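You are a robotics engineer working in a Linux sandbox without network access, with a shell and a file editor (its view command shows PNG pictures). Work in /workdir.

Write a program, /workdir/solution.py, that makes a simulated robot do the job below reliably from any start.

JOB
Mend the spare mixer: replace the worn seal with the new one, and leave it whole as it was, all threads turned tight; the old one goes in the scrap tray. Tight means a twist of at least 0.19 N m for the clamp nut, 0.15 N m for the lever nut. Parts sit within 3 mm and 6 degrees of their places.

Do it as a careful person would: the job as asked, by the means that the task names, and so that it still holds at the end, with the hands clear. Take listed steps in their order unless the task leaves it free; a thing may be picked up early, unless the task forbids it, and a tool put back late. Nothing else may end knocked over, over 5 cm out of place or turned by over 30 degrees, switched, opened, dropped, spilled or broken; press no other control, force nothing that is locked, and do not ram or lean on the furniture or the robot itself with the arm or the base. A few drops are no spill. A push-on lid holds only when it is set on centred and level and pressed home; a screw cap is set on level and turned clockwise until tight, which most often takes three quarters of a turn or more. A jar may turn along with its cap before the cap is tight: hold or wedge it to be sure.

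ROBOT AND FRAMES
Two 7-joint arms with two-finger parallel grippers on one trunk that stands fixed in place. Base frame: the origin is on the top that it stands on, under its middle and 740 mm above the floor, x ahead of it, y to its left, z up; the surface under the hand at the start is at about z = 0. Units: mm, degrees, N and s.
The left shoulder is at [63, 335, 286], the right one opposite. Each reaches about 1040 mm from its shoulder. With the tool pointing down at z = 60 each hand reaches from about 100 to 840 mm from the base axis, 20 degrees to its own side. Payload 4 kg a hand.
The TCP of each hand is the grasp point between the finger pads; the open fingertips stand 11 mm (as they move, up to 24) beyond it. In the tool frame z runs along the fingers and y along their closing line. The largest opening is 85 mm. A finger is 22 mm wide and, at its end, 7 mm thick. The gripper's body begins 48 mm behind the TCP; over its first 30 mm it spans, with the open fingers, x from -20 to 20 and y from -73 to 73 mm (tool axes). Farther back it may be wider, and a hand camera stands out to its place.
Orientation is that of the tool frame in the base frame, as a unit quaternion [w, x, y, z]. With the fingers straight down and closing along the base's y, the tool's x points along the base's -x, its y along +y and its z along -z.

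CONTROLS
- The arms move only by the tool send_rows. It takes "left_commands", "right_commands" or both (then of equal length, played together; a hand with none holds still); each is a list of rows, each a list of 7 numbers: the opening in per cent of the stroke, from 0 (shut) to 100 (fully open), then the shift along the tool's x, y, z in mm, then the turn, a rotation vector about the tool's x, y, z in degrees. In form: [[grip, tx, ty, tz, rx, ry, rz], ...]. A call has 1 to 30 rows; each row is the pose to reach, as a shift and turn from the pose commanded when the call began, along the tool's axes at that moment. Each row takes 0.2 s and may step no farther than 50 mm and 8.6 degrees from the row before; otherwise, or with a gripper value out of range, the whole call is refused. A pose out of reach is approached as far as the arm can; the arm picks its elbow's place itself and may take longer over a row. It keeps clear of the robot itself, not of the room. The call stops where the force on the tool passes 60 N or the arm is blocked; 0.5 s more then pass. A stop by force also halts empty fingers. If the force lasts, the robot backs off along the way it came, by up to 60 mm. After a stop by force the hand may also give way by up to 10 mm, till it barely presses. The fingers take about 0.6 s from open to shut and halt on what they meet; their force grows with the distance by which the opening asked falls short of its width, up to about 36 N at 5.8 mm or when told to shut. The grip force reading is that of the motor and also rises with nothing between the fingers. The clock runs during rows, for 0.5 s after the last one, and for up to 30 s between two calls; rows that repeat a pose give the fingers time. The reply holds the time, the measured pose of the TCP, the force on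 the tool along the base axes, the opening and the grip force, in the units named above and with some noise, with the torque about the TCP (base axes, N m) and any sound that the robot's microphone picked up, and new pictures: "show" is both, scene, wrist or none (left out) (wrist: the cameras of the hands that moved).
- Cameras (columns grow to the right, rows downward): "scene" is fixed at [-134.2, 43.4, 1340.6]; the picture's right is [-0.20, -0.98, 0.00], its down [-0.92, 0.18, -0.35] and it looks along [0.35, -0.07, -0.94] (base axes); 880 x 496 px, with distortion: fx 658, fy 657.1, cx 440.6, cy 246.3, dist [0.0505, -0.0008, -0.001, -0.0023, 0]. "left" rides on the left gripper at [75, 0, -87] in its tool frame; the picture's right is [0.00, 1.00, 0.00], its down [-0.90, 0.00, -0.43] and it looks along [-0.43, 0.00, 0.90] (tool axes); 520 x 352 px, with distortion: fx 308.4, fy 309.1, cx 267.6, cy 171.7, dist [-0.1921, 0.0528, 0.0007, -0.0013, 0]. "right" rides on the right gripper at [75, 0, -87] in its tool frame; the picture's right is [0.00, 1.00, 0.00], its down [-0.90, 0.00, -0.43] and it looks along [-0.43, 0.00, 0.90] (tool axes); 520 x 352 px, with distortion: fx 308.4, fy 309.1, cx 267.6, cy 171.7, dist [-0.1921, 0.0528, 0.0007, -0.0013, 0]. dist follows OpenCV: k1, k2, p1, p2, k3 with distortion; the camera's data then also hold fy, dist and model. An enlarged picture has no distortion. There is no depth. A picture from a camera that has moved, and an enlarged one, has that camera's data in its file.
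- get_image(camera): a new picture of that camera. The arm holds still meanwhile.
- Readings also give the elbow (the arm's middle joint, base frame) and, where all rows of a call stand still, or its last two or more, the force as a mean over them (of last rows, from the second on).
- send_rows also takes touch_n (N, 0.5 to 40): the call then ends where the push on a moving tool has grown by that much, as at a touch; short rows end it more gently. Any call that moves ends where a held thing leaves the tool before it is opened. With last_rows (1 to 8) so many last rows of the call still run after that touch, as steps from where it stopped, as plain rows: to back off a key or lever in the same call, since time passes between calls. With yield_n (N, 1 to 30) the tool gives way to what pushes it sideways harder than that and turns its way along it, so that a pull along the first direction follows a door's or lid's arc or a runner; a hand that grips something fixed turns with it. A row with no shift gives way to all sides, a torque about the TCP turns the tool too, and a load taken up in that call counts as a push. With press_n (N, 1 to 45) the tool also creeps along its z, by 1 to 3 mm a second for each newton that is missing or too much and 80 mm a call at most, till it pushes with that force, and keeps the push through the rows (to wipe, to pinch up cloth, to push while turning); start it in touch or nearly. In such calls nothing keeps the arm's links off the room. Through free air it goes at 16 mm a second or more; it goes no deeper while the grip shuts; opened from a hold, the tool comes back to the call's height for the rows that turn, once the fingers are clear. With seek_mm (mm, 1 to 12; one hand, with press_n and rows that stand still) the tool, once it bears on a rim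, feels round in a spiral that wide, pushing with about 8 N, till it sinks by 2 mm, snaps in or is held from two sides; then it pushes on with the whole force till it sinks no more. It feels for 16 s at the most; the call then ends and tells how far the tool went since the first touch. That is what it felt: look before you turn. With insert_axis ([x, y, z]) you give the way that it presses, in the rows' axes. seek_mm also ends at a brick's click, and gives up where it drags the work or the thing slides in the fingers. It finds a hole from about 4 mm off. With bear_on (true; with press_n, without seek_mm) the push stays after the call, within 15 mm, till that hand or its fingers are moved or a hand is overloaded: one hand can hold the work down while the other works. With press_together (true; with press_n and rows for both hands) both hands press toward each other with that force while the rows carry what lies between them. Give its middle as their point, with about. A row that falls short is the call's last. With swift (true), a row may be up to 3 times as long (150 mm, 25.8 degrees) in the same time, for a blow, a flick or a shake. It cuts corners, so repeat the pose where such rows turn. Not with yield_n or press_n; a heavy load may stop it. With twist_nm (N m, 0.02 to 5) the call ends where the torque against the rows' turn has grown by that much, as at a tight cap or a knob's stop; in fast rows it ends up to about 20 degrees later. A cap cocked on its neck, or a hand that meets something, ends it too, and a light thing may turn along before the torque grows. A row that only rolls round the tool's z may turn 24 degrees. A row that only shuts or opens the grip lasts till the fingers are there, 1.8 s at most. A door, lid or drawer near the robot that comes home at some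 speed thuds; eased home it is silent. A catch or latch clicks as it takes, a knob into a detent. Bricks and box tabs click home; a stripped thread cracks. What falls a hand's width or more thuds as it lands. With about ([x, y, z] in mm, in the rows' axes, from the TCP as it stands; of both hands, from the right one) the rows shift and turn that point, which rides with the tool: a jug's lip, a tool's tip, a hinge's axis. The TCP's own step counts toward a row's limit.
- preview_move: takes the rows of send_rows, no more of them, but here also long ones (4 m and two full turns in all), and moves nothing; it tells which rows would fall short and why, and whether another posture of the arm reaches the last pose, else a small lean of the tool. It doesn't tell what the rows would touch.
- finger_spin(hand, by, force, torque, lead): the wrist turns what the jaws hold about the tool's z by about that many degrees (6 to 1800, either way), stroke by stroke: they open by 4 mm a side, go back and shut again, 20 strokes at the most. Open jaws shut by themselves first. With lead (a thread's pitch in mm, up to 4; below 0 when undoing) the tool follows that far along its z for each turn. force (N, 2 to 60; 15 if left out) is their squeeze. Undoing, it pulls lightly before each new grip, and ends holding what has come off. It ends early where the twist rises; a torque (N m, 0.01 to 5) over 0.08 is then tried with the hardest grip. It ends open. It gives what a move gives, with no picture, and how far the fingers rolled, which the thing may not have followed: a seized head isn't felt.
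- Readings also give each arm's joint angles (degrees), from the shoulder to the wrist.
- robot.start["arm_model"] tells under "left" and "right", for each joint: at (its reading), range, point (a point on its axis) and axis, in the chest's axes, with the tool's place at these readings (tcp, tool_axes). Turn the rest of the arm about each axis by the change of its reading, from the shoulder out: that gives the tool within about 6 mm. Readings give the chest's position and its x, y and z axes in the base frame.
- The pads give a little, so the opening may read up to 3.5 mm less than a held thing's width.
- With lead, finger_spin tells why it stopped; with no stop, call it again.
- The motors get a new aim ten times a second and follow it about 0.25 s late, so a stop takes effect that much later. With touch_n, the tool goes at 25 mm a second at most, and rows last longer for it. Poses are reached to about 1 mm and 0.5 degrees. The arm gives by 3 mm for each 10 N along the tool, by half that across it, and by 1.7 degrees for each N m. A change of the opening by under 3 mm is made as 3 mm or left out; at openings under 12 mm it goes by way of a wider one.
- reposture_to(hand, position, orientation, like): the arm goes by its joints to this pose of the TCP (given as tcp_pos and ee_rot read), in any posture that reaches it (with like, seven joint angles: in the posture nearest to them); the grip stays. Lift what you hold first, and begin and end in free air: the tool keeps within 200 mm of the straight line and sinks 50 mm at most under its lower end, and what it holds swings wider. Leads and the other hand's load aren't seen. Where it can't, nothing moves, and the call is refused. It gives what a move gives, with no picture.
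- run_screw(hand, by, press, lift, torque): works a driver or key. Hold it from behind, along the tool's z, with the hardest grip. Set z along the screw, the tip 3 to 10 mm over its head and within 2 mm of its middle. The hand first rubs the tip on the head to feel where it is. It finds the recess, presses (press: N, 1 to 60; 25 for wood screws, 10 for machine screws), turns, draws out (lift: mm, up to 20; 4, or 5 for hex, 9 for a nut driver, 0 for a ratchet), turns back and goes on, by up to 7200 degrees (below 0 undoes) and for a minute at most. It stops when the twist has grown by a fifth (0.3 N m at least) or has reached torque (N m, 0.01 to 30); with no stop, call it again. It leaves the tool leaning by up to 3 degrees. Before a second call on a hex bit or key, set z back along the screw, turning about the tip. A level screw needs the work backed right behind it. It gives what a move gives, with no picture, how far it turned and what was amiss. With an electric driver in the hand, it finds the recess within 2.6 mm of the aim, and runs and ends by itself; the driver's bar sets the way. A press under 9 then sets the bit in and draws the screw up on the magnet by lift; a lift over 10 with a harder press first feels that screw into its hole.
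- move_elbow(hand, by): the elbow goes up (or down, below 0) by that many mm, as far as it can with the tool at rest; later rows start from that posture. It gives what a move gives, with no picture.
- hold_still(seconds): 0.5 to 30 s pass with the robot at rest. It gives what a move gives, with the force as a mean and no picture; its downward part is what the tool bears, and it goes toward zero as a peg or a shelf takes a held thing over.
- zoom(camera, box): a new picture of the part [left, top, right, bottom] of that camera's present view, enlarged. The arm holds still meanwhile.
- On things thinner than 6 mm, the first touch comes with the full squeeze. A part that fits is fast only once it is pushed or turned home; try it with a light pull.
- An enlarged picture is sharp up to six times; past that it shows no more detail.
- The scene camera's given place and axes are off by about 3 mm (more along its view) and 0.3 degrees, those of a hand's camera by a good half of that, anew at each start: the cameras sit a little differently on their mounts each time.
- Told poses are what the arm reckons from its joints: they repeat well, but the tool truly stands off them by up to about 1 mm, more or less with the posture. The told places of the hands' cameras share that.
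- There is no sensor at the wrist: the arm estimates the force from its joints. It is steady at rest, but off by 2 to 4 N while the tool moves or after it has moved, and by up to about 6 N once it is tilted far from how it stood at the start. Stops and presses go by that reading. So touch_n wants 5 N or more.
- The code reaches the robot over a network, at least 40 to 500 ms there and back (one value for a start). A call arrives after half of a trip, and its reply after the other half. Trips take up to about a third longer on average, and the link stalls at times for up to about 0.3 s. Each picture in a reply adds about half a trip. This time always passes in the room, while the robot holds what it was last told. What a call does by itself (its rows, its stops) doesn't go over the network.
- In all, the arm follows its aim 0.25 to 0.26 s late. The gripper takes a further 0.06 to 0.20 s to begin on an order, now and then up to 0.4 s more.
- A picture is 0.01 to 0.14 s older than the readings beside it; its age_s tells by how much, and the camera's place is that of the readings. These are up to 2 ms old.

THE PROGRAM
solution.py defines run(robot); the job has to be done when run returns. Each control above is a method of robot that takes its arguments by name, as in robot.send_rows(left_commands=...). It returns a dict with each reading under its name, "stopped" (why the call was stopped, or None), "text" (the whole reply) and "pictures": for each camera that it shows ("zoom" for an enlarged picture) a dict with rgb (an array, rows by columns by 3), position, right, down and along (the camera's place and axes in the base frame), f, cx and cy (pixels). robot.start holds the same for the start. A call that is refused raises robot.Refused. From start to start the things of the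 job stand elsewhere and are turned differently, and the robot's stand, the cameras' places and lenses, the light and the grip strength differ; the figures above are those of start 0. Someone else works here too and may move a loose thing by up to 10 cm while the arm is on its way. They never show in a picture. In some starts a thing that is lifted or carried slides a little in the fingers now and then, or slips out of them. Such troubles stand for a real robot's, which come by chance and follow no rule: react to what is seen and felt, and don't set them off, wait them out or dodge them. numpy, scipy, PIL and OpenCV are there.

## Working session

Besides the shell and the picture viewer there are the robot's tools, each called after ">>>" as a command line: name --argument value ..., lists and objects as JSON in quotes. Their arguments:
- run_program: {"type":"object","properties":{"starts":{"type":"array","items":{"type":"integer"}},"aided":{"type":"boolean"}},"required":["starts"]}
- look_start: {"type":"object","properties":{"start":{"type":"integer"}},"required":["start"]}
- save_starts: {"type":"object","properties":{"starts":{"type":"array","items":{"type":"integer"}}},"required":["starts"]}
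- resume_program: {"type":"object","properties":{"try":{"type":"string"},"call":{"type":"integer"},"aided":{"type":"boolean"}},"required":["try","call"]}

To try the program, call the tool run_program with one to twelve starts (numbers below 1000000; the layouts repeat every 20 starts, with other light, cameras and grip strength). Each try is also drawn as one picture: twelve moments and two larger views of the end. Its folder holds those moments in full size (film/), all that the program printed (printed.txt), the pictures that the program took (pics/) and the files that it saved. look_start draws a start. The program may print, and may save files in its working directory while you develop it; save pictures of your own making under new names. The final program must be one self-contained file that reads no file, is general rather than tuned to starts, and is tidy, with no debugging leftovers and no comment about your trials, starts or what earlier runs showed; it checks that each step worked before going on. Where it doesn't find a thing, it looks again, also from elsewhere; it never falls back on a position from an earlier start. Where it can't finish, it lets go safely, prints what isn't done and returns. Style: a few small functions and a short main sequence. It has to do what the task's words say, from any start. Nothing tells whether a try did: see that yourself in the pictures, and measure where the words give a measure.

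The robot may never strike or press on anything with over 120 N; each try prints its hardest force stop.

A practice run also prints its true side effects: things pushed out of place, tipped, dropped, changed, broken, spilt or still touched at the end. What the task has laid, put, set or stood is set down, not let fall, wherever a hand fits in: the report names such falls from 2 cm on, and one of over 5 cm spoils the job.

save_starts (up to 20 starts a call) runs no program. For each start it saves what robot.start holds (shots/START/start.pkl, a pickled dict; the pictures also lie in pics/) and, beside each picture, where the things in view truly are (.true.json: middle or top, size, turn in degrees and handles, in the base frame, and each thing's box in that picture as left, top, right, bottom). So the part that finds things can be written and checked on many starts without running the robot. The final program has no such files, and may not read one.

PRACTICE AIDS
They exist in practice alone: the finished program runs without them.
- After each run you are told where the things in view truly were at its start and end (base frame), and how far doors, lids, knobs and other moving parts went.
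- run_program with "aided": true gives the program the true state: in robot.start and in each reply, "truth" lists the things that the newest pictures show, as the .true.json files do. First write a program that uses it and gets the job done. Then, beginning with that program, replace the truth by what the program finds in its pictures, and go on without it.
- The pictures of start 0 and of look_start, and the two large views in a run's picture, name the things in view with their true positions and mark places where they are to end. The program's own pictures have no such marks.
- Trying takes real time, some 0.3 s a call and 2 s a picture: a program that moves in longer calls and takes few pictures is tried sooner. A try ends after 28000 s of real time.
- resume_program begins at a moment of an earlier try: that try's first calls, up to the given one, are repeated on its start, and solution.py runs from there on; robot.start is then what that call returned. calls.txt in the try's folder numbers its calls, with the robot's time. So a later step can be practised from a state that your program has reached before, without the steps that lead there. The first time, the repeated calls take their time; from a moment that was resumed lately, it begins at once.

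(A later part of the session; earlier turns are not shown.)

```bash
cd /workdir && ls && cat mk.sh && wc -l core.py solution.py && sed -n 1,360p core.py
```

```text
core.py
dev
mk.sh
mont.py
pics
runs
shots
solution.py
start0
sum.sh
tab.py
#!/bin/sh
# mk.sh [final | RUNDIR "STEP" [extra.py]]
cd /workdir
if [ "$1" = final ]; then cp core.py solution.py; else cat core.py dev/hook.py > solution.py; fi
if [ -n "$2" ]; then f=$(ls runs/$1/state/*" $2.pkl" | head -1); echo "resume from: $f"; echo "_RESUME = '$(base64 -w0 "$f")'" >> solution.py; fi
if [ -n "$3" ]; then cat $3 >> solution.py; fi
python3 -c "import ast;ast.parse(open('solution.py').read())"
  1058 core.py
  1201 solution.py
  2259 total
"""Mends the mixer tap: strips it down to the worn seal, scraps that, fits the new one and rebuilds the tap.

Units are mm, degrees and N, in the base frame. A pose is (x, y, z of the foot, yaw, lean about x, lean about y).
A hand's heading is the direction in which its camera stands out.
"""
import copy
from contextlib import suppress
from dataclasses import dataclass, replace

import cv2
import numpy as np
from scipy.spatial.distance import cdist
from scipy.spatial.transform import Rotation

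RNG = np.random.default_rng(0)
FLIP = np.diag([1.0, -1.0, -1.0])  # between the tool's axes and the hand's, whose z points up
UP = np.array([0.0, 0.0, 1.0])
OPEN = 85
LEANS = (-60, 30)  # between these the hand swings to stand a fallen part up
TABLE = np.stack(np.meshgrid(np.arange(0, 800, 5.0), np.arange(-500, 700, 5.0), [0.0], indexing="ij"), -1)[:, :, 0]


class Trouble(Exception):
    """A step did not work."""


# ---------------------------------------------------------------- geometry

def wrap(angle, period=360):
    return (angle + period / 2) % period - period / 2


def unit(angle):
    return np.array([np.cos(np.radians(angle)), np.sin(np.radians(angle)), 0.0])


def bearing(vector):
    return np.degrees(np.arctan2(vector[1], vector[0]))


def apart(a, b):
    return np.hypot(a[0] - b[0], a[1] - b[1])


def turn(vector):
    return Rotation.from_rotvec(vector, degrees=True).as_matrix()


def axes_of(poses):
    return Rotation.from_euler("zxy", poses[..., 3:], degrees=True).as_matrix()


def fingertips(width):
    """How far the fingertips stand beyond the TCP at an opening."""
    return 57.15 * np.sqrt(1 - (width / 114.3 - 0.089) ** 2) - 32.6


# ---------------------------------------------------------------- the parts
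# An outline holds points on a part's edges, the way each edge runs, the side from which it can be seen,
# and, for the contour of a round wall, the wall's radius along its axis.

def ring(radius, z, x=0, y=0, side=0, face=0):
    out = np.array([unit(a) for a in np.linspace(0, 360, int(18 + 2.5 * radius), endpoint=False)])
    return np.array([radius * out + [x, y, z], 0.2 * np.cross(out, UP), side * out + face * UP, 0 * out])


def line(a, b, count, side=(0, 0, 0), radius=0):
    run = np.subtract(b, a)
    points, way = a + np.outer((np.arange(count) + 0.5) / count, run), run / np.linalg.norm(run)
    return np.array(np.broadcast_arrays(points, 0.2 * way, side, radius * way))


def join(*pieces):
    return np.concatenate(pieces, axis=1)


def polygon(sides, across, z, count):
    corners = [across / 2 / np.cos(np.pi / sides) * unit(90 + (k + 0.5) * 360 / sides) + z * UP
               for k in range(sides + 1)]
    return join(*(line(a, b, count) for a, b in zip(corners, corners[1:])))


def wall(radius, low, high):
    return join(*(line(low * UP, high * UP, int(6 + 0.6 * (high - low)), radius=r) for r in (radius, -radius)))


def drum(radius, low, high):
    return join(wall(radius, low, high), ring(radius, low, side=1, face=-1), ring(radius, high, side=1, face=1))


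def hex_bar(across, low, high):
    """The half of a hexagonal bar that shows when it lies on a flat."""
    corners = [across / 3 ** 0.5 * unit(a) for a in (90, 150, 210, 270)]
    return join(*(line(a + low * UP, a + high * UP, 24) for a in corners),
                *(line(a + z * UP, b + z * UP, 10) for a, b in zip(corners, corners[1:]) for z in (low, high)))


def is_blue(r, g, b):
    return (b > 1.15 * r + 5) & (b > g)


def is_red(r, g, b):
    return (r > 2.2 * g) & (r > 2.2 * b) & (r > 40)


def is_pale(r, g, b):
    return g > 85


def is_dark(r, g, b):
    return g < 90


@dataclass(eq=False)
class Part:
    name: str
    outline: np.ndarray
    width: float
    height: float
    tips: float = 0      # height of the fingertips over its foot when it is gripped
    seat: float = 0      # height of its foot on the mixer
    period: float = 0    # the turn after which it looks the same; 0 for a round part
    flats: float = 0     # the turn between two ways to grip it; 0 for any way
    pitch: float = 0
    turns: float = 0
    tight: float = 0     # the twist, in N m, to which a nut is turned
    tint: object = None  # a test for the colour of its middle
    pivot: tuple = ()    # of a fallen part: the height of the point to hold it by, before and after a quarter turn

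    @property
    def grip(self):
        """Height of the TCP over its foot when it is gripped."""
        return self.tips + fingertips(self.width)


SEAL = join(ring(17.2, 7), ring(17.2, 0, side=1), ring(4, 7, x=8), ring(4, 7, x=-8),
            ring(2.6, 7, y=10.9), ring(2.6, 7, y=-10.9))
STEM = Part("stem", join(polygon(4, 8.8, 72, 8), *(line(6.2 * unit(a) + 55 * UP, 6.2 * unit(a) + 71 * UP, 8, unit(a))
                                                   for a in (45, 135, 225, 315))), 9, 55, period=90)
LEVER_NUT = Part("lever nut", join(ring(11.9, 14.2), ring(11.9, 14.2), ring(12, 0.7, side=1)),
                 25, 15, tips=1.5, seat=167, pitch=1, turns=6.1, tight=0.22, tint=is_pale)
LEVER = Part("lever", join(ring(21, 19, side=-1), ring(21, 19, side=-1), ring(21, -0.5, side=1), polygon(4, 9.4, 20, 10),
                           *(line((24, y, 17), (80, y, 26), 20) for y in (-9.5, 9.5))),
             42, 20, tips=3, seat=147, period=360, flats=180)
COVER = Part("cover", join(ring(27.3, 70), ring(11.7, 70), ring(27.5, 0, side=1)), 55, 70, tips=40, seat=76)
CLAMP_NUT = Part("clamp nut", join(polygon(6, 43.2, 63.5, 12), ring(11.2, 63.5), ring(22, 0.3, side=1)),
                 44, 64, tips=36, seat=78.5, period=60, flats=60, pitch=1.5, turns=3, tight=0.3)
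RING = Part("thrust ring", join(ring(17.85, 8), ring(11.3, 8), ring(17.85, 0, side=1)), 36, 8, tips=2.5, seat=129)
CARTRIDGE = Part("cartridge", join(ring(17.3, 35.3), ring(17.5, 8.3, side=1), ring(17.5, 0.2, side=1),
                                   ring(9.3, 54.3), STEM.outline), 35, 83, tips=15, seat=93, period=90)
WORN_SEAL = Part("worn seal", SEAL, 35, 7, tips=1, seat=86, period=180)
NEW_SEAL = Part("new seal", SEAL, 35, 7, tips=1, seat=86, period=180, tint=is_blue)
BOSS = Part("seal's seat", join(ring(17.8, 10), ring(25.9, 0.3), ring(3.5, 10, x=8), ring(3.5, 10, x=-8)),
            52, 25, seat=76, period=180)
TRAY = Part("scrap tray", join(*(line((-52, y, 26), (52, y, 26), 24) for y in (-47, 47)),
                               *(line((x, -35, 26), (x, 35, 26), 18) for x in (-64.5, 64.5))),
            130, 4, period=180, tint=is_red)
MIXER_TOP = Part("mixer", join(ring(11.9, 14.2), ring(11.9, 14.2), ring(21, -1, side=-1), ring(27.3, -21, side=1)),
                 55, 15, seat=167)
STAND_TOP, TRAY_FLOOR, TALLEST = 18, 4, 83


def lying(part, outline, hold, width=None):
    """A part on its side, its top end pointing along its yaw, placed by the point at `hold` from its foot."""
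    radius = part.width / 2
    outline = outline @ turn([0, -90, 0])
    outline[0] += [-hold, 0, radius]
    return Part(part.name, outline, width or part.width, part.width, tips=11 - radius / 5, period=360, flats=180,
                pivot=(radius, hold))


def inverted(part, outline, hold, tint=None):
    """A part that stands on its head, with its outline as it then is."""
    radius = part.width / 2
    return Part(part.name, outline, part.width, part.height, tips=hold + 11 - 1.2 * radius, period=part.period,
                flats=part.flats, tint=tint, pivot=(hold, radius))


FALLEN = {
    LEVER_NUT: [lying(LEVER_NUT, drum(12.3, 0.3, 14.7), 12.5),
                inverted(LEVER_NUT, join(ring(12, 14.5), ring(12, 14.5), ring(3, 15), ring(12, 0.7, side=1)), 12.5, is_dark)],
    COVER: [lying(COVER, drum(27.5, 0, 70), 42),
            inverted(COVER, join(ring(27.4, 70), ring(25.5, 70), ring(11.7, 3, side=-1), ring(27.4, 0, side=1)), 42)],
    CLAMP_NUT: [lying(CLAMP_NUT, join(wall(22, 0, 18), ring(22, 0, side=1, face=-1), hex_bar(43, 18, 63.5)), 38, 48),
                inverted(CLAMP_NUT, join(ring(22, 64), ring(20.2, 64), ring(11.2, 7, side=-1), polygon(6, 44, 46, 6)), 38)],
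    CARTRIDGE: [lying(CARTRIDGE, join(drum(17.5, 0, 35.5), ring(17.5, 8.3, side=1), drum(10.4, 36, 54), wall(5, 54, 72)), 24)],
}


def squashed(seal, yaw, share):
    """A seal as it looks between the fingers."""
    across = unit(90 - yaw)
    return replace(seal, outline=seal.outline @ (np.eye(3) + (share - 1) * np.outer(across, across)))


def stroke(part):
    """How far the wrist turns a nut with one grip."""
    return 0 if not part.pitch else 180 if part.flats else 240


# ---------------------------------------------------------------- seeing

class View:
    """A picture with its camera, and for each direction a map of the distance to the next edge that runs that way."""
    WAYS, TRIALS = 12, 150000

    def __init__(self, picture, mount):
        self.rgb = picture["rgb"]
        self.gain = 128 / max(np.median(self.rgb[..., 1]), 20)
        self.lens = (picture["f"], picture.get("fy", picture["f"]), picture["cx"], picture["cy"],
                     picture.get("dist", [0] * 5))
        self.axes = np.array([picture["right"], picture["down"], picture["along"]], float).T
        self.eye = np.array(picture["position"], float) + mount
        soft = cv2.GaussianBlur(np.log(self.rgb.astype(np.float32) + 70), (0, 0), 0.9) * 1000
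        gx, gy = cv2.Sobel(soft, -1, 1, 0), cv2.Sobel(soft, -1, 0, 1)
        channel = np.hypot(gx, gy).argmax(2)[..., None]
        gx, gy = (np.take_along_axis(g, channel, 2)[..., 0] for g in (gx, gy))
        self.slope = np.hypot(gx, gy)
        low = max(45, 2.5 * np.median(self.slope))
        edges = cv2.Canny(gx.astype(np.int16), gy.astype(np.int16), low, 1.5 * low, L2gradient=True)
        _, label, stats, _ = cv2.connectedComponentsWithStats(edges)
        edges = (edges > 0) & (stats[label, cv2.CC_STAT_AREA] >= 12)
        way = np.degrees(np.arctan2(gx, -gy))
        sorts = (edges & (abs(wrap(way - 180 * k / self.WAYS, 180)) < 16) for k in range(self.WAYS))
        self.gaps = np.stack([cv2.distanceTransform(np.uint8(~sort), cv2.DIST_L2, 5) for sort in sorts])

    def within(self, origin, axes):
        """The same view, told in another frame."""
        other = copy.copy(self)
        other.eye, other.axes = (self.eye - origin) @ axes, axes.T @ self.axes
        return other

    def pixels(self, points):
        fx, fy, cx, cy, (k1, k2, p1, p2, k3) = self.lens
        seen = (points - self.eye) @ self.axes
        x, y = (seen[..., i] / np.maximum(seen[..., 2], 1) for i in (0, 1))
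        r2 = x * x + y * y
        if k1:
            bend = 1 + r2 * (k1 + r2 * (k2 + r2 * k3))
            x, y = (x * bend + 2 * p1 * x * y + p2 * (r2 + 2 * x * x),
                    y * bend + 2 * p2 * x * y + p1 * (r2 + 2 * y * y))
        u, v = cx + fx * x, cy + fy * y
        rows, columns = self.slope.shape
        return u, v, (u > 0) & (u < columns - 1) & (v > 0) & (v < rows - 1) & (r2 < 2)

    def sample(self, image, points):
        """The image's values where the points show, and whether they show."""
        u, v, inside = self.pixels(points)
        return image[np.rint(v * inside).astype(int), np.rint(u * inside).astype(int)], inside

    def match(self, outline, poses, slack):
        """For each pose, the share of the outline that lies within about `slack` mm of an edge."""
        points, ahead, side, bulge = outline[:, None] @ axes_of(poses).transpose(0, 2, 1)
        points += poses[:, None, :3]
        if outline[3].any():
            across = np.cross(bulge, self.eye - points)
            points += across * (np.linalg.norm(outline[3], axis=1) / (np.linalg.norm(across, axis=2) + 1e-9))[..., None]
        u, v, inside = self.pixels(points)
        u2, v2, _ = self.pixels(points + ahead)
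        way = np.rint(np.arctan2(v2 - v, u2 - u) * self.WAYS / np.pi).astype(int) % self.WAYS
        gap = self.gaps[way, np.rint(v * inside).astype(int), np.rint(u * inside).astype(int)]
        facing = np.einsum("pni,pni->pn", side, self.eye - points) >= 0
        pixel = np.linalg.norm(self.eye - poses[:, :3], axis=1)[:, None] / self.lens[0]
        hit = np.exp(-0.5 * gap ** 2 / (0.8 + (slack / pixel) ** 2))
        return (hit * inside * facing).sum(1) / np.maximum(facing.sum(1), 1)

    def refine(self, outline, pose, spread, low=-np.inf, high=np.inf):
        """Closes in on the best pose nearby, with an ever tighter cloud of trial poses."""
        cloud = np.diag(np.square(spread))
        for step in range(14):
            poses = np.clip(RNG.multivariate_normal(pose, cloud, 160), low, high)
            best = poses[np.argsort(-self.match(outline, poses, max(0.12, 0.8 * 0.7 ** step)))[:20]]
            cloud = 0.2 * cloud + 0.8 * (best - pose).T @ (best - pose) / len(best)
            pose = best.mean(0)
        return self.match(outline, pose[None], 0.25)[0], pose

    def tinted(self, part, places):
        """Whether the part's middle would show in this picture, and in its colour."""
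        colour, inside = self.sample(self.rgb, places + part.height * UP)
        return inside & part.tint(*colour.T * self.gain) if part.tint else inside

    def find(self, part, guess, reach, tries=3):
        """The best fits of a part within `reach` of a guessed pose, as (score, pose), the best first."""
        steps = np.array([2.5, 2.5, 3, min(10, 250 / np.abs(part.outline[0, :, :2]).max()), 5, 5])
        low, high = np.subtract(guess, reach), np.add(guess, reach)
        reach = np.minimum(reach, [np.inf, np.inf, np.inf, part.period / 2, 90, 90])
        ticks = [g + s * np.arange(-(r // s), r // s + 1) for g, r, s in zip(guess, reach, steps)]
        places, angles = (np.stack(np.meshgrid(*three), -1).reshape(-1, 3) for three in (ticks[:3], ticks[3:]))
        places = places[self.tinted(part, places)]
        count = len(places) * len(angles)
        trials = np.arange(count) if count < self.TRIALS else RNG.integers(count, size=self.TRIALS)
        coarse = max(1, count / self.TRIALS) ** 0.2
        poses = np.c_[places[trials // len(angles)], angles[trials % len(angles)]]
        sparse = part.outline[:, ::4 if len(poses) > 3000 else 1]
        score = np.hstack([self.match(sparse, chunk, coarse) for chunk in np.array_split(poses, 1 + len(poses) // 2000)])
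        fits = []
        while len(fits) < tries and score.any():
            pose = poses[score.argmax()]
            fits.append(self.refine(part.outline, pose, np.minimum(reach, 0.6 * coarse * steps), low, high))
            score[(abs(poses - pose) < 1.5 * steps).all(1)] = 0
        fits = [fit for fit in fits if self.tinted(part, fit[1][:3])]
        return sorted(fits, key=lambda fit: -fit[0]) or [(0, np.array(guess, float))]


class Stereo(View):
    """Several views of one place, judged together."""

    def __init__(self, views):
        self.views, self.tinted = views, views[0].tinted

    def match(self, outline, poses, slack):
        return np.mean([view.match(outline, poses, slack + 0.4) for view in self.views], 0)


def bare_table(views):
    """Places that some view shows as bare wood, and places along their borders."""
    near = (abs(TABLE[..., :2] - (230, 100)) < (130, 220)).all(2)
    hues = [np.diff(np.log(cv2.blur(view.rgb, (3, 3)) + 5.0)) for view in views]
    samples = [view.sample(hue, TABLE) for view, hue in zip(views, hues)]
    usual = np.median(np.vstack([hue[inside & near] for hue, inside in samples]), 0)
    bare = np.zeros(TABLE.shape[:2], np.uint8)
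    for view, hue in zip(views, hues):
        wood = (np.linalg.norm(hue - usual, axis=2) < 0.17) & (view.slope < max(150, 5 * np.median(view.slope)))
        shown, inside = view.sample(cv2.erode(np.uint8(wood), np.ones((3, 3))), TABLE)
        bare |= shown & inside
    bare = cv2.medianBlur(bare, 3)
    border = (cv2.dilate(bare, np.ones((3, 3))) > bare) & (np.indices(bare.shape).sum(0) % 2 == 0)
    return TABLE[::2, ::2][bare[::2, ::2] > 0], TABLE[border][:, :2]


def changes(before, after, known):
    """Where two views from one place show the table differently, known discs aside. The plainest come first."""
    old, new = (np.log(cv2.blur(view.rgb, (2, 2)) + np.float32(20)) for view in (before, after))
    new -= np.median(new - old, (0, 1))
    excess = np.maximum(new - cv2.dilate(old, np.ones((5, 5))), cv2.erode(old, np.ones((5, 5))) - new).max(2)
    contrast = np.multiply(*after.sample(cv2.blur(np.clip(excess - 0.1, 0, 0.3), (3, 3)), TABLE + 12 * UP))
    for x, y, radius, top in known:
        for z in np.linspace(0, top, 8):
            scale = (after.eye[2] - 12) / (after.eye[2] - z)
            middle = after.eye[:2] + scale * ([x, y] - after.eye[:2])
            contrast[np.linalg.norm(TABLE[..., :2] - middle, axis=2) < scale * radius + 6] = 0
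    contrast = cv2.GaussianBlur(contrast, (0, 0), 2.5)
    peaks = (contrast == cv2.dilate(contrast, np.ones((13, 13)))) & (contrast > 0.01)
    return TABLE[peaks][np.argsort(-contrast[peaks])]


# ---------------------------------------------------------------- moving

class Arm:
    """Steers one hand, or the part that it holds: `to` plans a stretch of the way and `run` drives what is planned."""

    def __init__(self, robot, side):
        self.robot, self.side, self.sign = robot, side, 1 if side == "left" else -1
        self.shoulder = np.add(robot.start["arm_model"][side]["point"][1], robot.start["chest position"])
        self.reply, self.width, self.snapped = robot.start, OPEN, False
        self.picture = robot.start["pictures"][side]
        self.start = self.measured()
        self.mount = np.zeros(3)  # how far the camera sits off its told place, in the hand's axes
        self.believe(*self.start, 0)
        self.lean().let_go()
```

```bash
cd /workdir && sed -n 360,720p core.py
```

```text
        self.lean().let_go()

    def reading(self, name):
        return self.reply[f"{self.side}_{name}"]

    def measured(self):
        w, x, y, z = self.reading("ee_rot")
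        return np.array(self.reading("tcp_pos"), float), Rotation.from_quat([x, y, z, w]).as_matrix() @ FLIP

    def believe(self, place, axes, near):
        """Takes this as the commanded pose. The heading counts on past a full turn, from `near`."""
        self.heading = near + wrap(bearing(axes[:, 0]) - near)
        lean = Rotation.from_matrix(turn(-self.heading * UP) @ axes).as_rotvec(degrees=True)
        self.path = [(self.width, place, self.heading, lean)]

    def let_go(self):
        self.offset, self.holding = np.zeros(3), False

    def hold(self, offset):
        """From now on places are those of a point of the held part, given in the hand's axes."""
        self.offset, self.holding = np.array(offset, float), True

    def lean(self, about_x=0, about_y=0):
        """Sets the lean that the hand takes on over the next stretch."""
        self.level = np.array([about_x, about_y, 0.0])
        return self

    @property
    def place(self):
        place, axes = self.measured()
        return place + axes @ self.offset

    def easy(self, place):
        """The heading that leaves the wrist in the middle of its range."""
        return bearing(place[:2] - self.shoulder[:2])

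    def detour(self, xy):
        """The place halfway to another, moved out where that keeps the elbow from swinging over the shoulder."""
        ends = np.array([self.place[:2], xy[:2]]) - self.shoulder[:2]
        reach = min(360, *np.linalg.norm(ends, axis=1))
        return self.shoulder[:2] + ends.mean(0) * max(1, reach / np.linalg.norm(ends.mean(0)))

    def can_swing(self, places, heading):
        """Whether the wrist stays neither too near to the shoulder nor too far while the hand swings at these places."""
        wrists = [places + 330 * turn(lean * unit(heading + 90)) @ UP for lean in (0, *LEANS)]
        return (abs(np.linalg.norm(wrists - self.shoulder, axis=2) - 475) < 210).all(0)

    def to(self, xy=None, z=None, heading=None, width=None, pace=35, roll=23):
        _, place, heading0, lean0 = self.path[-1]
        start = place + turn(heading0 * UP) @ turn(lean0) @ self.offset
        goal = np.array([*(start if xy is None else xy)[:2], start[2] if z is None else z])
        swing = 0 if heading is None else heading - heading0
        self.width = self.width if width is None else min(width, OPEN)
        if self.level.any() or np.linalg.norm(goal - start) > 0.015 * abs(swing):
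            roll = min(roll, 7.4)  # only a pure roll may be fast
        count = int(np.ceil(max(1, np.linalg.norm(goal - start) / pace, abs(swing) / roll,
                                np.linalg.norm(self.level - lean0) / 4)))
        for share in np.arange(1, count + 1) / count:
            way, lean = heading0 + share * swing, lean0 + share * (self.level - lean0)
            place = start + share * (goal - start) - turn(way * UP) @ turn(lean) @ self.offset
            self.path.append((self.width, place, way, lean))
        return self

    def send(self, rows, **how):
        """Sends rows and tells why they stopped."""
        self.reply = self.robot.send_rows(**{f"{self.side}_commands": rows}, show="none", **how)
        self.snapped |= "snap" in self.reply["text"].partition("heard:")[2].partition("\n")[0]
        if self.holding and "held thing" in (self.reply["stopped"] or ""):
            self.believe(*self.measured(), self.easy(self.place))
            self.let_go()
            raise Trouble("it slipped out of the fingers")
        return self.reply["stopped"]

    def run(self, **limits):
        """Drives the planned way. Tells whether a touch or a twist ended it early."""
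        ahead, self.path = self.path[1:], self.path[:1]
        while ahead:
            _, origin, heading0, lean0 = self.path[0]
            tool = turn(heading0 * UP) @ turn(lean0) @ FLIP
            rolling = np.abs(np.diff([heading0] + [step[2] for step in ahead[:30]])).max() > 7.5
            rows = []
            while ahead and len(rows) < 30 and (rolling or abs(ahead[0][2] - heading0) < 175):
                width, place, heading, lean = ahead.pop(0)
                spin = Rotation.from_matrix(tool.T @ turn(heading * UP) @ turn(lean) @ FLIP).as_rotvec(degrees=True)
                spin = (heading0 - heading) * UP if rolling else spin
                rows.append([float(v) for v in (100 * width / OPEN, *((place - origin) @ tool), *spin)])
            stopped = self.send(rows, **limits)
            if stopped or np.linalg.norm(self.measured()[0] - place) > 15:
                self.believe(*self.measured(), self.easy(place))
                if not (stopped and limits):
                    raise Trouble(f"the {self.side} arm did not get there: {stopped or 'it fell short'}")
                return True
            axes = tool @ turn(spin) @ FLIP
            far = np.linalg.norm(place - origin) > 10 or abs(heading - heading0) > 30
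            if far and not limits and (self.width or self.holding):  # in free air, mend the drift of the summed steps
                seen, seen_axes = self.measured()
                place, axes = (place + seen) / 2, Rotation.from_matrix([axes, seen_axes]).mean().as_matrix()
            self.believe(place, axes, heading)
        return False

    def lower(self, xy, z, force=7):
        """Feels its way down to a height, or to what bears it before that. Gives the height that it has reached."""
        for _ in range(6):
            before = self.place[2]
            if not self.to(xy, z, pace=5).run(touch_n=force) or before - self.place[2] < 1.5:
                break
        return self.place[2]

    def seek(self, reach):
        """Feels round for the hole under the held part and pushes the part in."""
        self.send([[0] * 7] * 8, press_n=10, seek_mm=reach)
        self.believe(*self.measured(), self.heading)

    def rise(self, z):
        """Goes straight up to a height, and only then rights the empty hand."""
        if self.place[2] < z - 3:
            self.to(z=z, pace=20)
        return self if self.holding else self.unlean()

    def unlean(self):
        if self.level.any():
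            self.lean().to().run()
        return self

    def straighten(self, place):
        """Goes by the joints to a place in free air, elbow up and wrist in the middle of its range."""
        self.rise(300).run()
        heading = self.easy(np.array(place))
        x, y, z, w = Rotation.from_matrix(turn(heading * UP) @ FLIP).as_quat()
        self.reply = self.robot.reposture_to(
            hand=self.side, position=[float(v) for v in place], orientation=[float(v) for v in (w, x, y, z)],
            like=[float(-self.sign * heading), 30, 0, 90, 0, 60, 0])
        self.believe(*self.measured(), heading)

    def look(self, point=None, half=45):
        """A picture from the hand's camera: all of it, or enlarged to `half` mm about a point."""
        place, axes = self.measured()
        if point is None:
            return View(self.robot.get_image(camera=self.side)["pictures"][self.side], axes @ self.mount)
        told = self.picture
        sight = self.start[0] + self.start[1] @ axes.T @ (point - place) - told["position"]
        x, y, depth = (sight @ told[name] for name in ("right", "down", "along"))
        rows, columns = told["rgb"].shape[:2]
        size = np.clip(half * told["f"] / depth, 30, rows / 2) * np.array([columns / rows, 1])
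        middle = np.clip(np.array([x, y]) * told["f"] / depth + [told["cx"], told["cy"]], size, [columns, rows] - size)
        box = [int(v) for v in (*(middle - size), *(middle + size))]
        return View(self.robot.zoom(camera=self.side, box=box)["pictures"]["zoom"], axes @ self.mount)


def hand_round(part):
    """Discs (x, y, radius, bottom) for a part and the open hand round it."""
    jaw = part.width / 2 + 8
    discs = [(0, side * y, radius, part.grip + z) for side in (1, -1)
             for y, radius, z in ((jaw + 3, 11, -fingertips(part.width)), (jaw + 18, 18, 15), (55, 22, 48))]
    discs += [(0, 0, part.width / 2, 0), (0, 0, 45, part.grip + 48), (75, 0, 32, part.grip + 62)]
    return discs + [(-x, 0, 12, 0) for x in (40, 60, 80) if part is LEVER]


def gaps(discs, places, heading, obstacles):
    """The gap between the obstacles (x, y, radius, top) and a hand made of discs, at each of the places."""
    least = np.full(len(places), np.inf)
    for x, y, radius, bottom in discs:
        centres = places + x * unit(heading) + y * unit(heading + 90)
        gap = cdist(centres[:, :2], obstacles[:, :2]) - obstacles[:, 2] - radius
        gap[obstacles[:, 3] + 5 < centres[:, 2:] + bottom] = np.inf
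        least = np.minimum(least, gap.min(1))
    return least


# ---------------------------------------------------------------- the job

RESTS = {"left": (400, 450, 380), "right": (300, -620, 380)}
# Places and headings from which the left hand's camera takes in the table, and more for what it misses there.
LOOKOUTS = [(330, -130, 360, -60), (400, -50, 340, 60), (430, 100, 330, -45), (430, 300, 330, -45), None]
SPARE_LOOKOUTS = [(370, -210, 330, -60), (250, -30, 330, -60), (260, -220, 340, -70)]
# Discs (x, y, radius, bottom) for the room that the hand takes as it swings to stand a part up.
SWEEP = [(0, 0, 60, 0), (-52, 0, 70, 22), (-100, 0, 48, 22), (-175, 0, 52, 60), (-268, 0, 70, 105),
         (40, 0, 70, 50), (115, 0, 38, 30), (150, 0, 55, 200)]


class Job:
    def __init__(self, robot):
        self.robot = robot
        self.left, self.right = Arm(robot, "left"), Arm(robot, "right")
        self.arm = self.left
        self.axes = {}     # the mixer's axis, as each arm reckons it
        self.spout = 0     # the direction of the spout and the lever
        self.stack = [BOSS, WORN_SEAL, CARTRIDGE, RING, CLAMP_NUT, COVER, LEVER, LEVER_NUT]  # what is on the mixer
        self.loose = {}    # the poses of the things on the table
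        self.stand = None  # the new seal's pose on its stand
        self.fallen = []   # the parts that have fallen at some time
        self.views = {}    # the views from the lookouts at the start
        self.bare = []     # the places where the table was bare at the start
        self.clutter = []  # discs (x, y, radius, top) for all else that is on the table
        self.held_yaw = 0  # the held part's yaw against the hand's heading

    @property
    def axis(self):
        return self.axes[self.arm.side]

    @property
    def top(self):
        return max([part.seat + part.height for part in self.stack]
                   + [pose[2] + part.height for part, pose in self.loose.items()])

    @property
    def base(self):
        """The uppermost part on the mixer that sits without play."""
        return [part for part in self.stack if part not in (RING, LEVER)][-1]

    def seat(self, part):
        return np.array([*self.axis, part.seat, self.spout, 0, 0])

    # -------- getting about

    def travel(self, xy, heading=None, over=0):
        """Goes over to a place, high enough to pass the mixer and all that lies on the table."""
        arm = self.arm
        xy = np.minimum(xy[:2], [self.axis[0] + 220, np.inf])  # off the wall behind the mixer
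        z, width = (self.top + 15, 0) if arm.holding else (self.top + 35 + over, OPEN)
        if arm.reading("joint angles")[1] < 0:
            arm.straighten((*xy, 330) if apart(xy, arm.shoulder) > 400 else (*self.axis, 330))
        heading = arm.easy(xy) if heading is None else heading
        arm.rise(z)
        halfway = heading if abs(heading - arm.heading) > 60 else (heading + arm.heading) / 2
        if halfway == heading:
            arm.to(heading=heading)
        arm.to(arm.detour(xy), max(z, arm.place[2]), halfway, width).to(xy, z, heading).run()

    def use(self, arm):
        """Sends the other arm to its rest and brings this one in."""
        if arm is not self.arm:
            self.arm.straighten(RESTS[self.arm.side])
            arm.straighten((*self.axis, 330))
            self.axes.setdefault(arm.side, self.axis)
            self.arm = arm
        if not arm.mount.any():
            self.calibrate(self.base)

    def arm_for(self, place):
        return min(self.left, self.right, key=lambda arm: max(200, abs(apart(place, arm.shoulder) - 500)))

    def obstacles(self, without=None):
        """Discs (x, y, radius, top) for all that a hand has to stay clear of."""
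        tray = self.loose[TRAY]
        discs = [(0, 0, 150, 1000), (*self.axis, 30, self.top), (*self.axis, 75, 45), (*self.stand[:2], 40, 12)]
        discs += [(*(self.axis + d * unit(self.spout)[:2]), 12, 180 if LEVER in self.stack and d < 90 else 80)
                  for d in range(40, 121, 20)]
        discs += [(x, y, 5, z) for x, y, z in tray[:3] + TRAY.outline[0] @ axes_of(tray).T]
        return np.array(discs + self.footprints(TRAY, without) + self.clutter)

    def footprints(self, *without):
        """Discs for the loose parts."""
        return [(*(pose[:2] + d * unit(pose[3])[:2]), 12 if d else part.width / 2 + 3, pose[2] + part.height + 10)
                for part, pose in self.loose.items() if part not in without
                for d in ((0, 30, 45, 60, 80) if part is LEVER else (0,))]

    # -------- finding things

    def overlook(self, lookout):
        """The left hand's view from a lookout; without one, the scene camera's while that hand is at its rest."""
        x, y, z, heading = lookout or (*RESTS["left"], 0)
        self.left.straighten((x, y, z))
        self.left.to((x, y), z, heading, OPEN).run()
        return self.left.look() if lookout else View(self.robot.get_image(camera="scene")["pictures"]["scene"], 0)

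    def survey(self):
        """Finds the mixer, the new seal, the tray and the bare table."""
        self.right.straighten(RESTS["right"])
        sought, found = {MIXER_TOP: MIXER_TOP.seat, NEW_SEAL: STAND_TOP, TRAY: 0}, {}
        for lookout in LOOKOUTS + SPARE_LOOKOUTS:
            if sought or lookout in LOOKOUTS:
                self.views[lookout] = view = self.overlook(lookout)
            for part in list(sought) if lookout else ():
                found[part] = self.spot(view, part, [350, 0, sought[part], 0, 0, 0], 350)
                if found[part] is not None:
                    del sought[part]
        if sought:
            raise Trouble(f"the {next(iter(sought)).name} was not found")
        self.axes["left"] = found.pop(MIXER_TOP)[:2]
        self.calibrate(LEVER_NUT)
        self.spout = self.inspect(LEVER, 180)[3]
        self.loose, self.stand = found, found[NEW_SEAL]
        self.bare, borders = bare_table([view for lookout, view in self.views.items() if lookout])
        known = self.obstacles()
        self.clutter += [(*xy, -10, 280) for xy in borders[(cdist(borders, known[:, :2]) > known[:, 2] + 35).all(1)]]

    def spot(self, view, part, guess, reach):
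        """Seeks a part in a wide view and checks it in an enlarged one."""
        for score, pose in view.find(part, guess, [reach, reach, 0, 180, 0, 0], tries=8)[:3]:
            if score > 0.3 and part is not TRAY:
                score, pose = self.close_up(part, pose).find(part, pose, [5, 5, 0, 20, 0, 0])[0]
            if score > 0.45:
                return pose

    def close_up(self, part, pose):
        return self.arm.look(pose[:3] + 0.7 * part.height * UP, max(32, 0.7 * part.height, 1.1 * part.width))

    def calibrate(self, part):
        """Looks at a part on the mixer from three sides, which gives the mixer's axis and the camera's true place."""
        arm, guess, sides, seen = self.arm, self.axis, [], []
        self.travel(guess)
        for swing in (-110, 0, 110):
            arm.to(guess, self.top + 43).to(heading=arm.easy(guess) + swing).run()
            view = arm.look(np.array([*guess, part.seat + 0.7 * part.height]), max(0.7 * part.width + 12, part.height / 2))
            score, pose = view.find(part, [*guess, part.seat, self.spout, 0, 0], [10, 10, 6, 30, 0, 0])[0]
            if score < 0.4:
                raise Trouble(f"the {part.name} is not where it seemed to be")
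            sides.append(np.c_[np.eye(3, 2), -arm.measured()[1]])
            seen.append(pose[:3] - part.seat * UP)
        fit = np.linalg.lstsq(np.vstack(sides), np.hstack(seen), rcond=None)[0]
        self.axes[arm.side], arm.mount = fit[:2], arm.mount + fit[2:]

    def inspect(self, part, yaws=30):
        """The pose of a part on the mixer. Looks from other sides too, where it doesn't show."""
        arm, seat = self.arm, self.seat(part)
        for swing in (0, 50, -50):
            arm.rise(self.top + 40).to(seat, self.top + 40).to(heading=arm.easy(seat) + swing, width=OPEN).run()
            score, pose = self.close_up(part, seat).find(part, seat, [3, 3, 8, yaws, 0, 0])[0]
            if score > 0.35:
                return pose
        if part is self.stack[-1]:
            self.stack.pop()
        raise Trouble(f"the {part.name} is not seen on the mixer")

    def locate(self, part):
        """Finds a thing on the table anew, from over its last known place or else from around that."""
        last = self.loose[part]
        for shift in [np.zeros(3)] + [70 * unit(a) for a in (0, 120, 240)]:
            heading = self.arm.easy(last)
            self.travel(last[:3] + 30 * unit(heading) + shift, heading)
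            view = self.arm.look()
            for reach in (10, 130):
                pose = self.spot(view, part, last, reach)
                if pose is not None:
                    pose[3] = last[3] + wrap(pose[3] - last[3], part.period or 360)
                    last[:] = pose
                    return last
        if part is not TRAY:
            del self.loose[part]
        raise Trouble(f"the {part.name} was not found again")

    def measure_hold(self, part):
        """Sees how the part sits in the fingers, and has the arm steer by its foot. Tells whether it was seen."""
        arm = self.arm
        guess = [0, 0, arm.offset[2], self.held_yaw, 0, 0]
        view = arm.look(arm.place + 0.6 * part.height * UP, max(0.7 * part.width + 4, 0.55 * part.height))
        view = view.within(*arm.measured())
        soft = part.outline is SEAL
        shapes = [squashed(part, self.held_yaw, share) for share in (1, 0.97, 0.95, 0.93)] if soft else [part]
        reach = [8, 2.4, min(12, part.height - 5), 10, 4.9 if soft else 0.4, 15]
        score, pose, shape = max(((*view.find(shape, guess, reach)[0], shape) for shape in shapes), key=lambda fit: fit[0])
        if score < 0.35:
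            return False
        if abs(pose[2] - guess[2]) < 2.5 and abs(pose[5]) < 2.5:  # it has not slid, so its height is known
            pose = view.find(shape, [*pose[:2], guess[2], *pose[3:5], 0], [3, 1, 0, 2, 1, 0])[0][1]
        arm.lean(*-pose[4:]).hold(pose[:3])
        self.held_yaw = view.find(STEM, pose, [2, 2, 0, 15, 0, 0])[0][1][3] if part is CARTRIDGE else pose[3]
        return True

    # -------- handling
```

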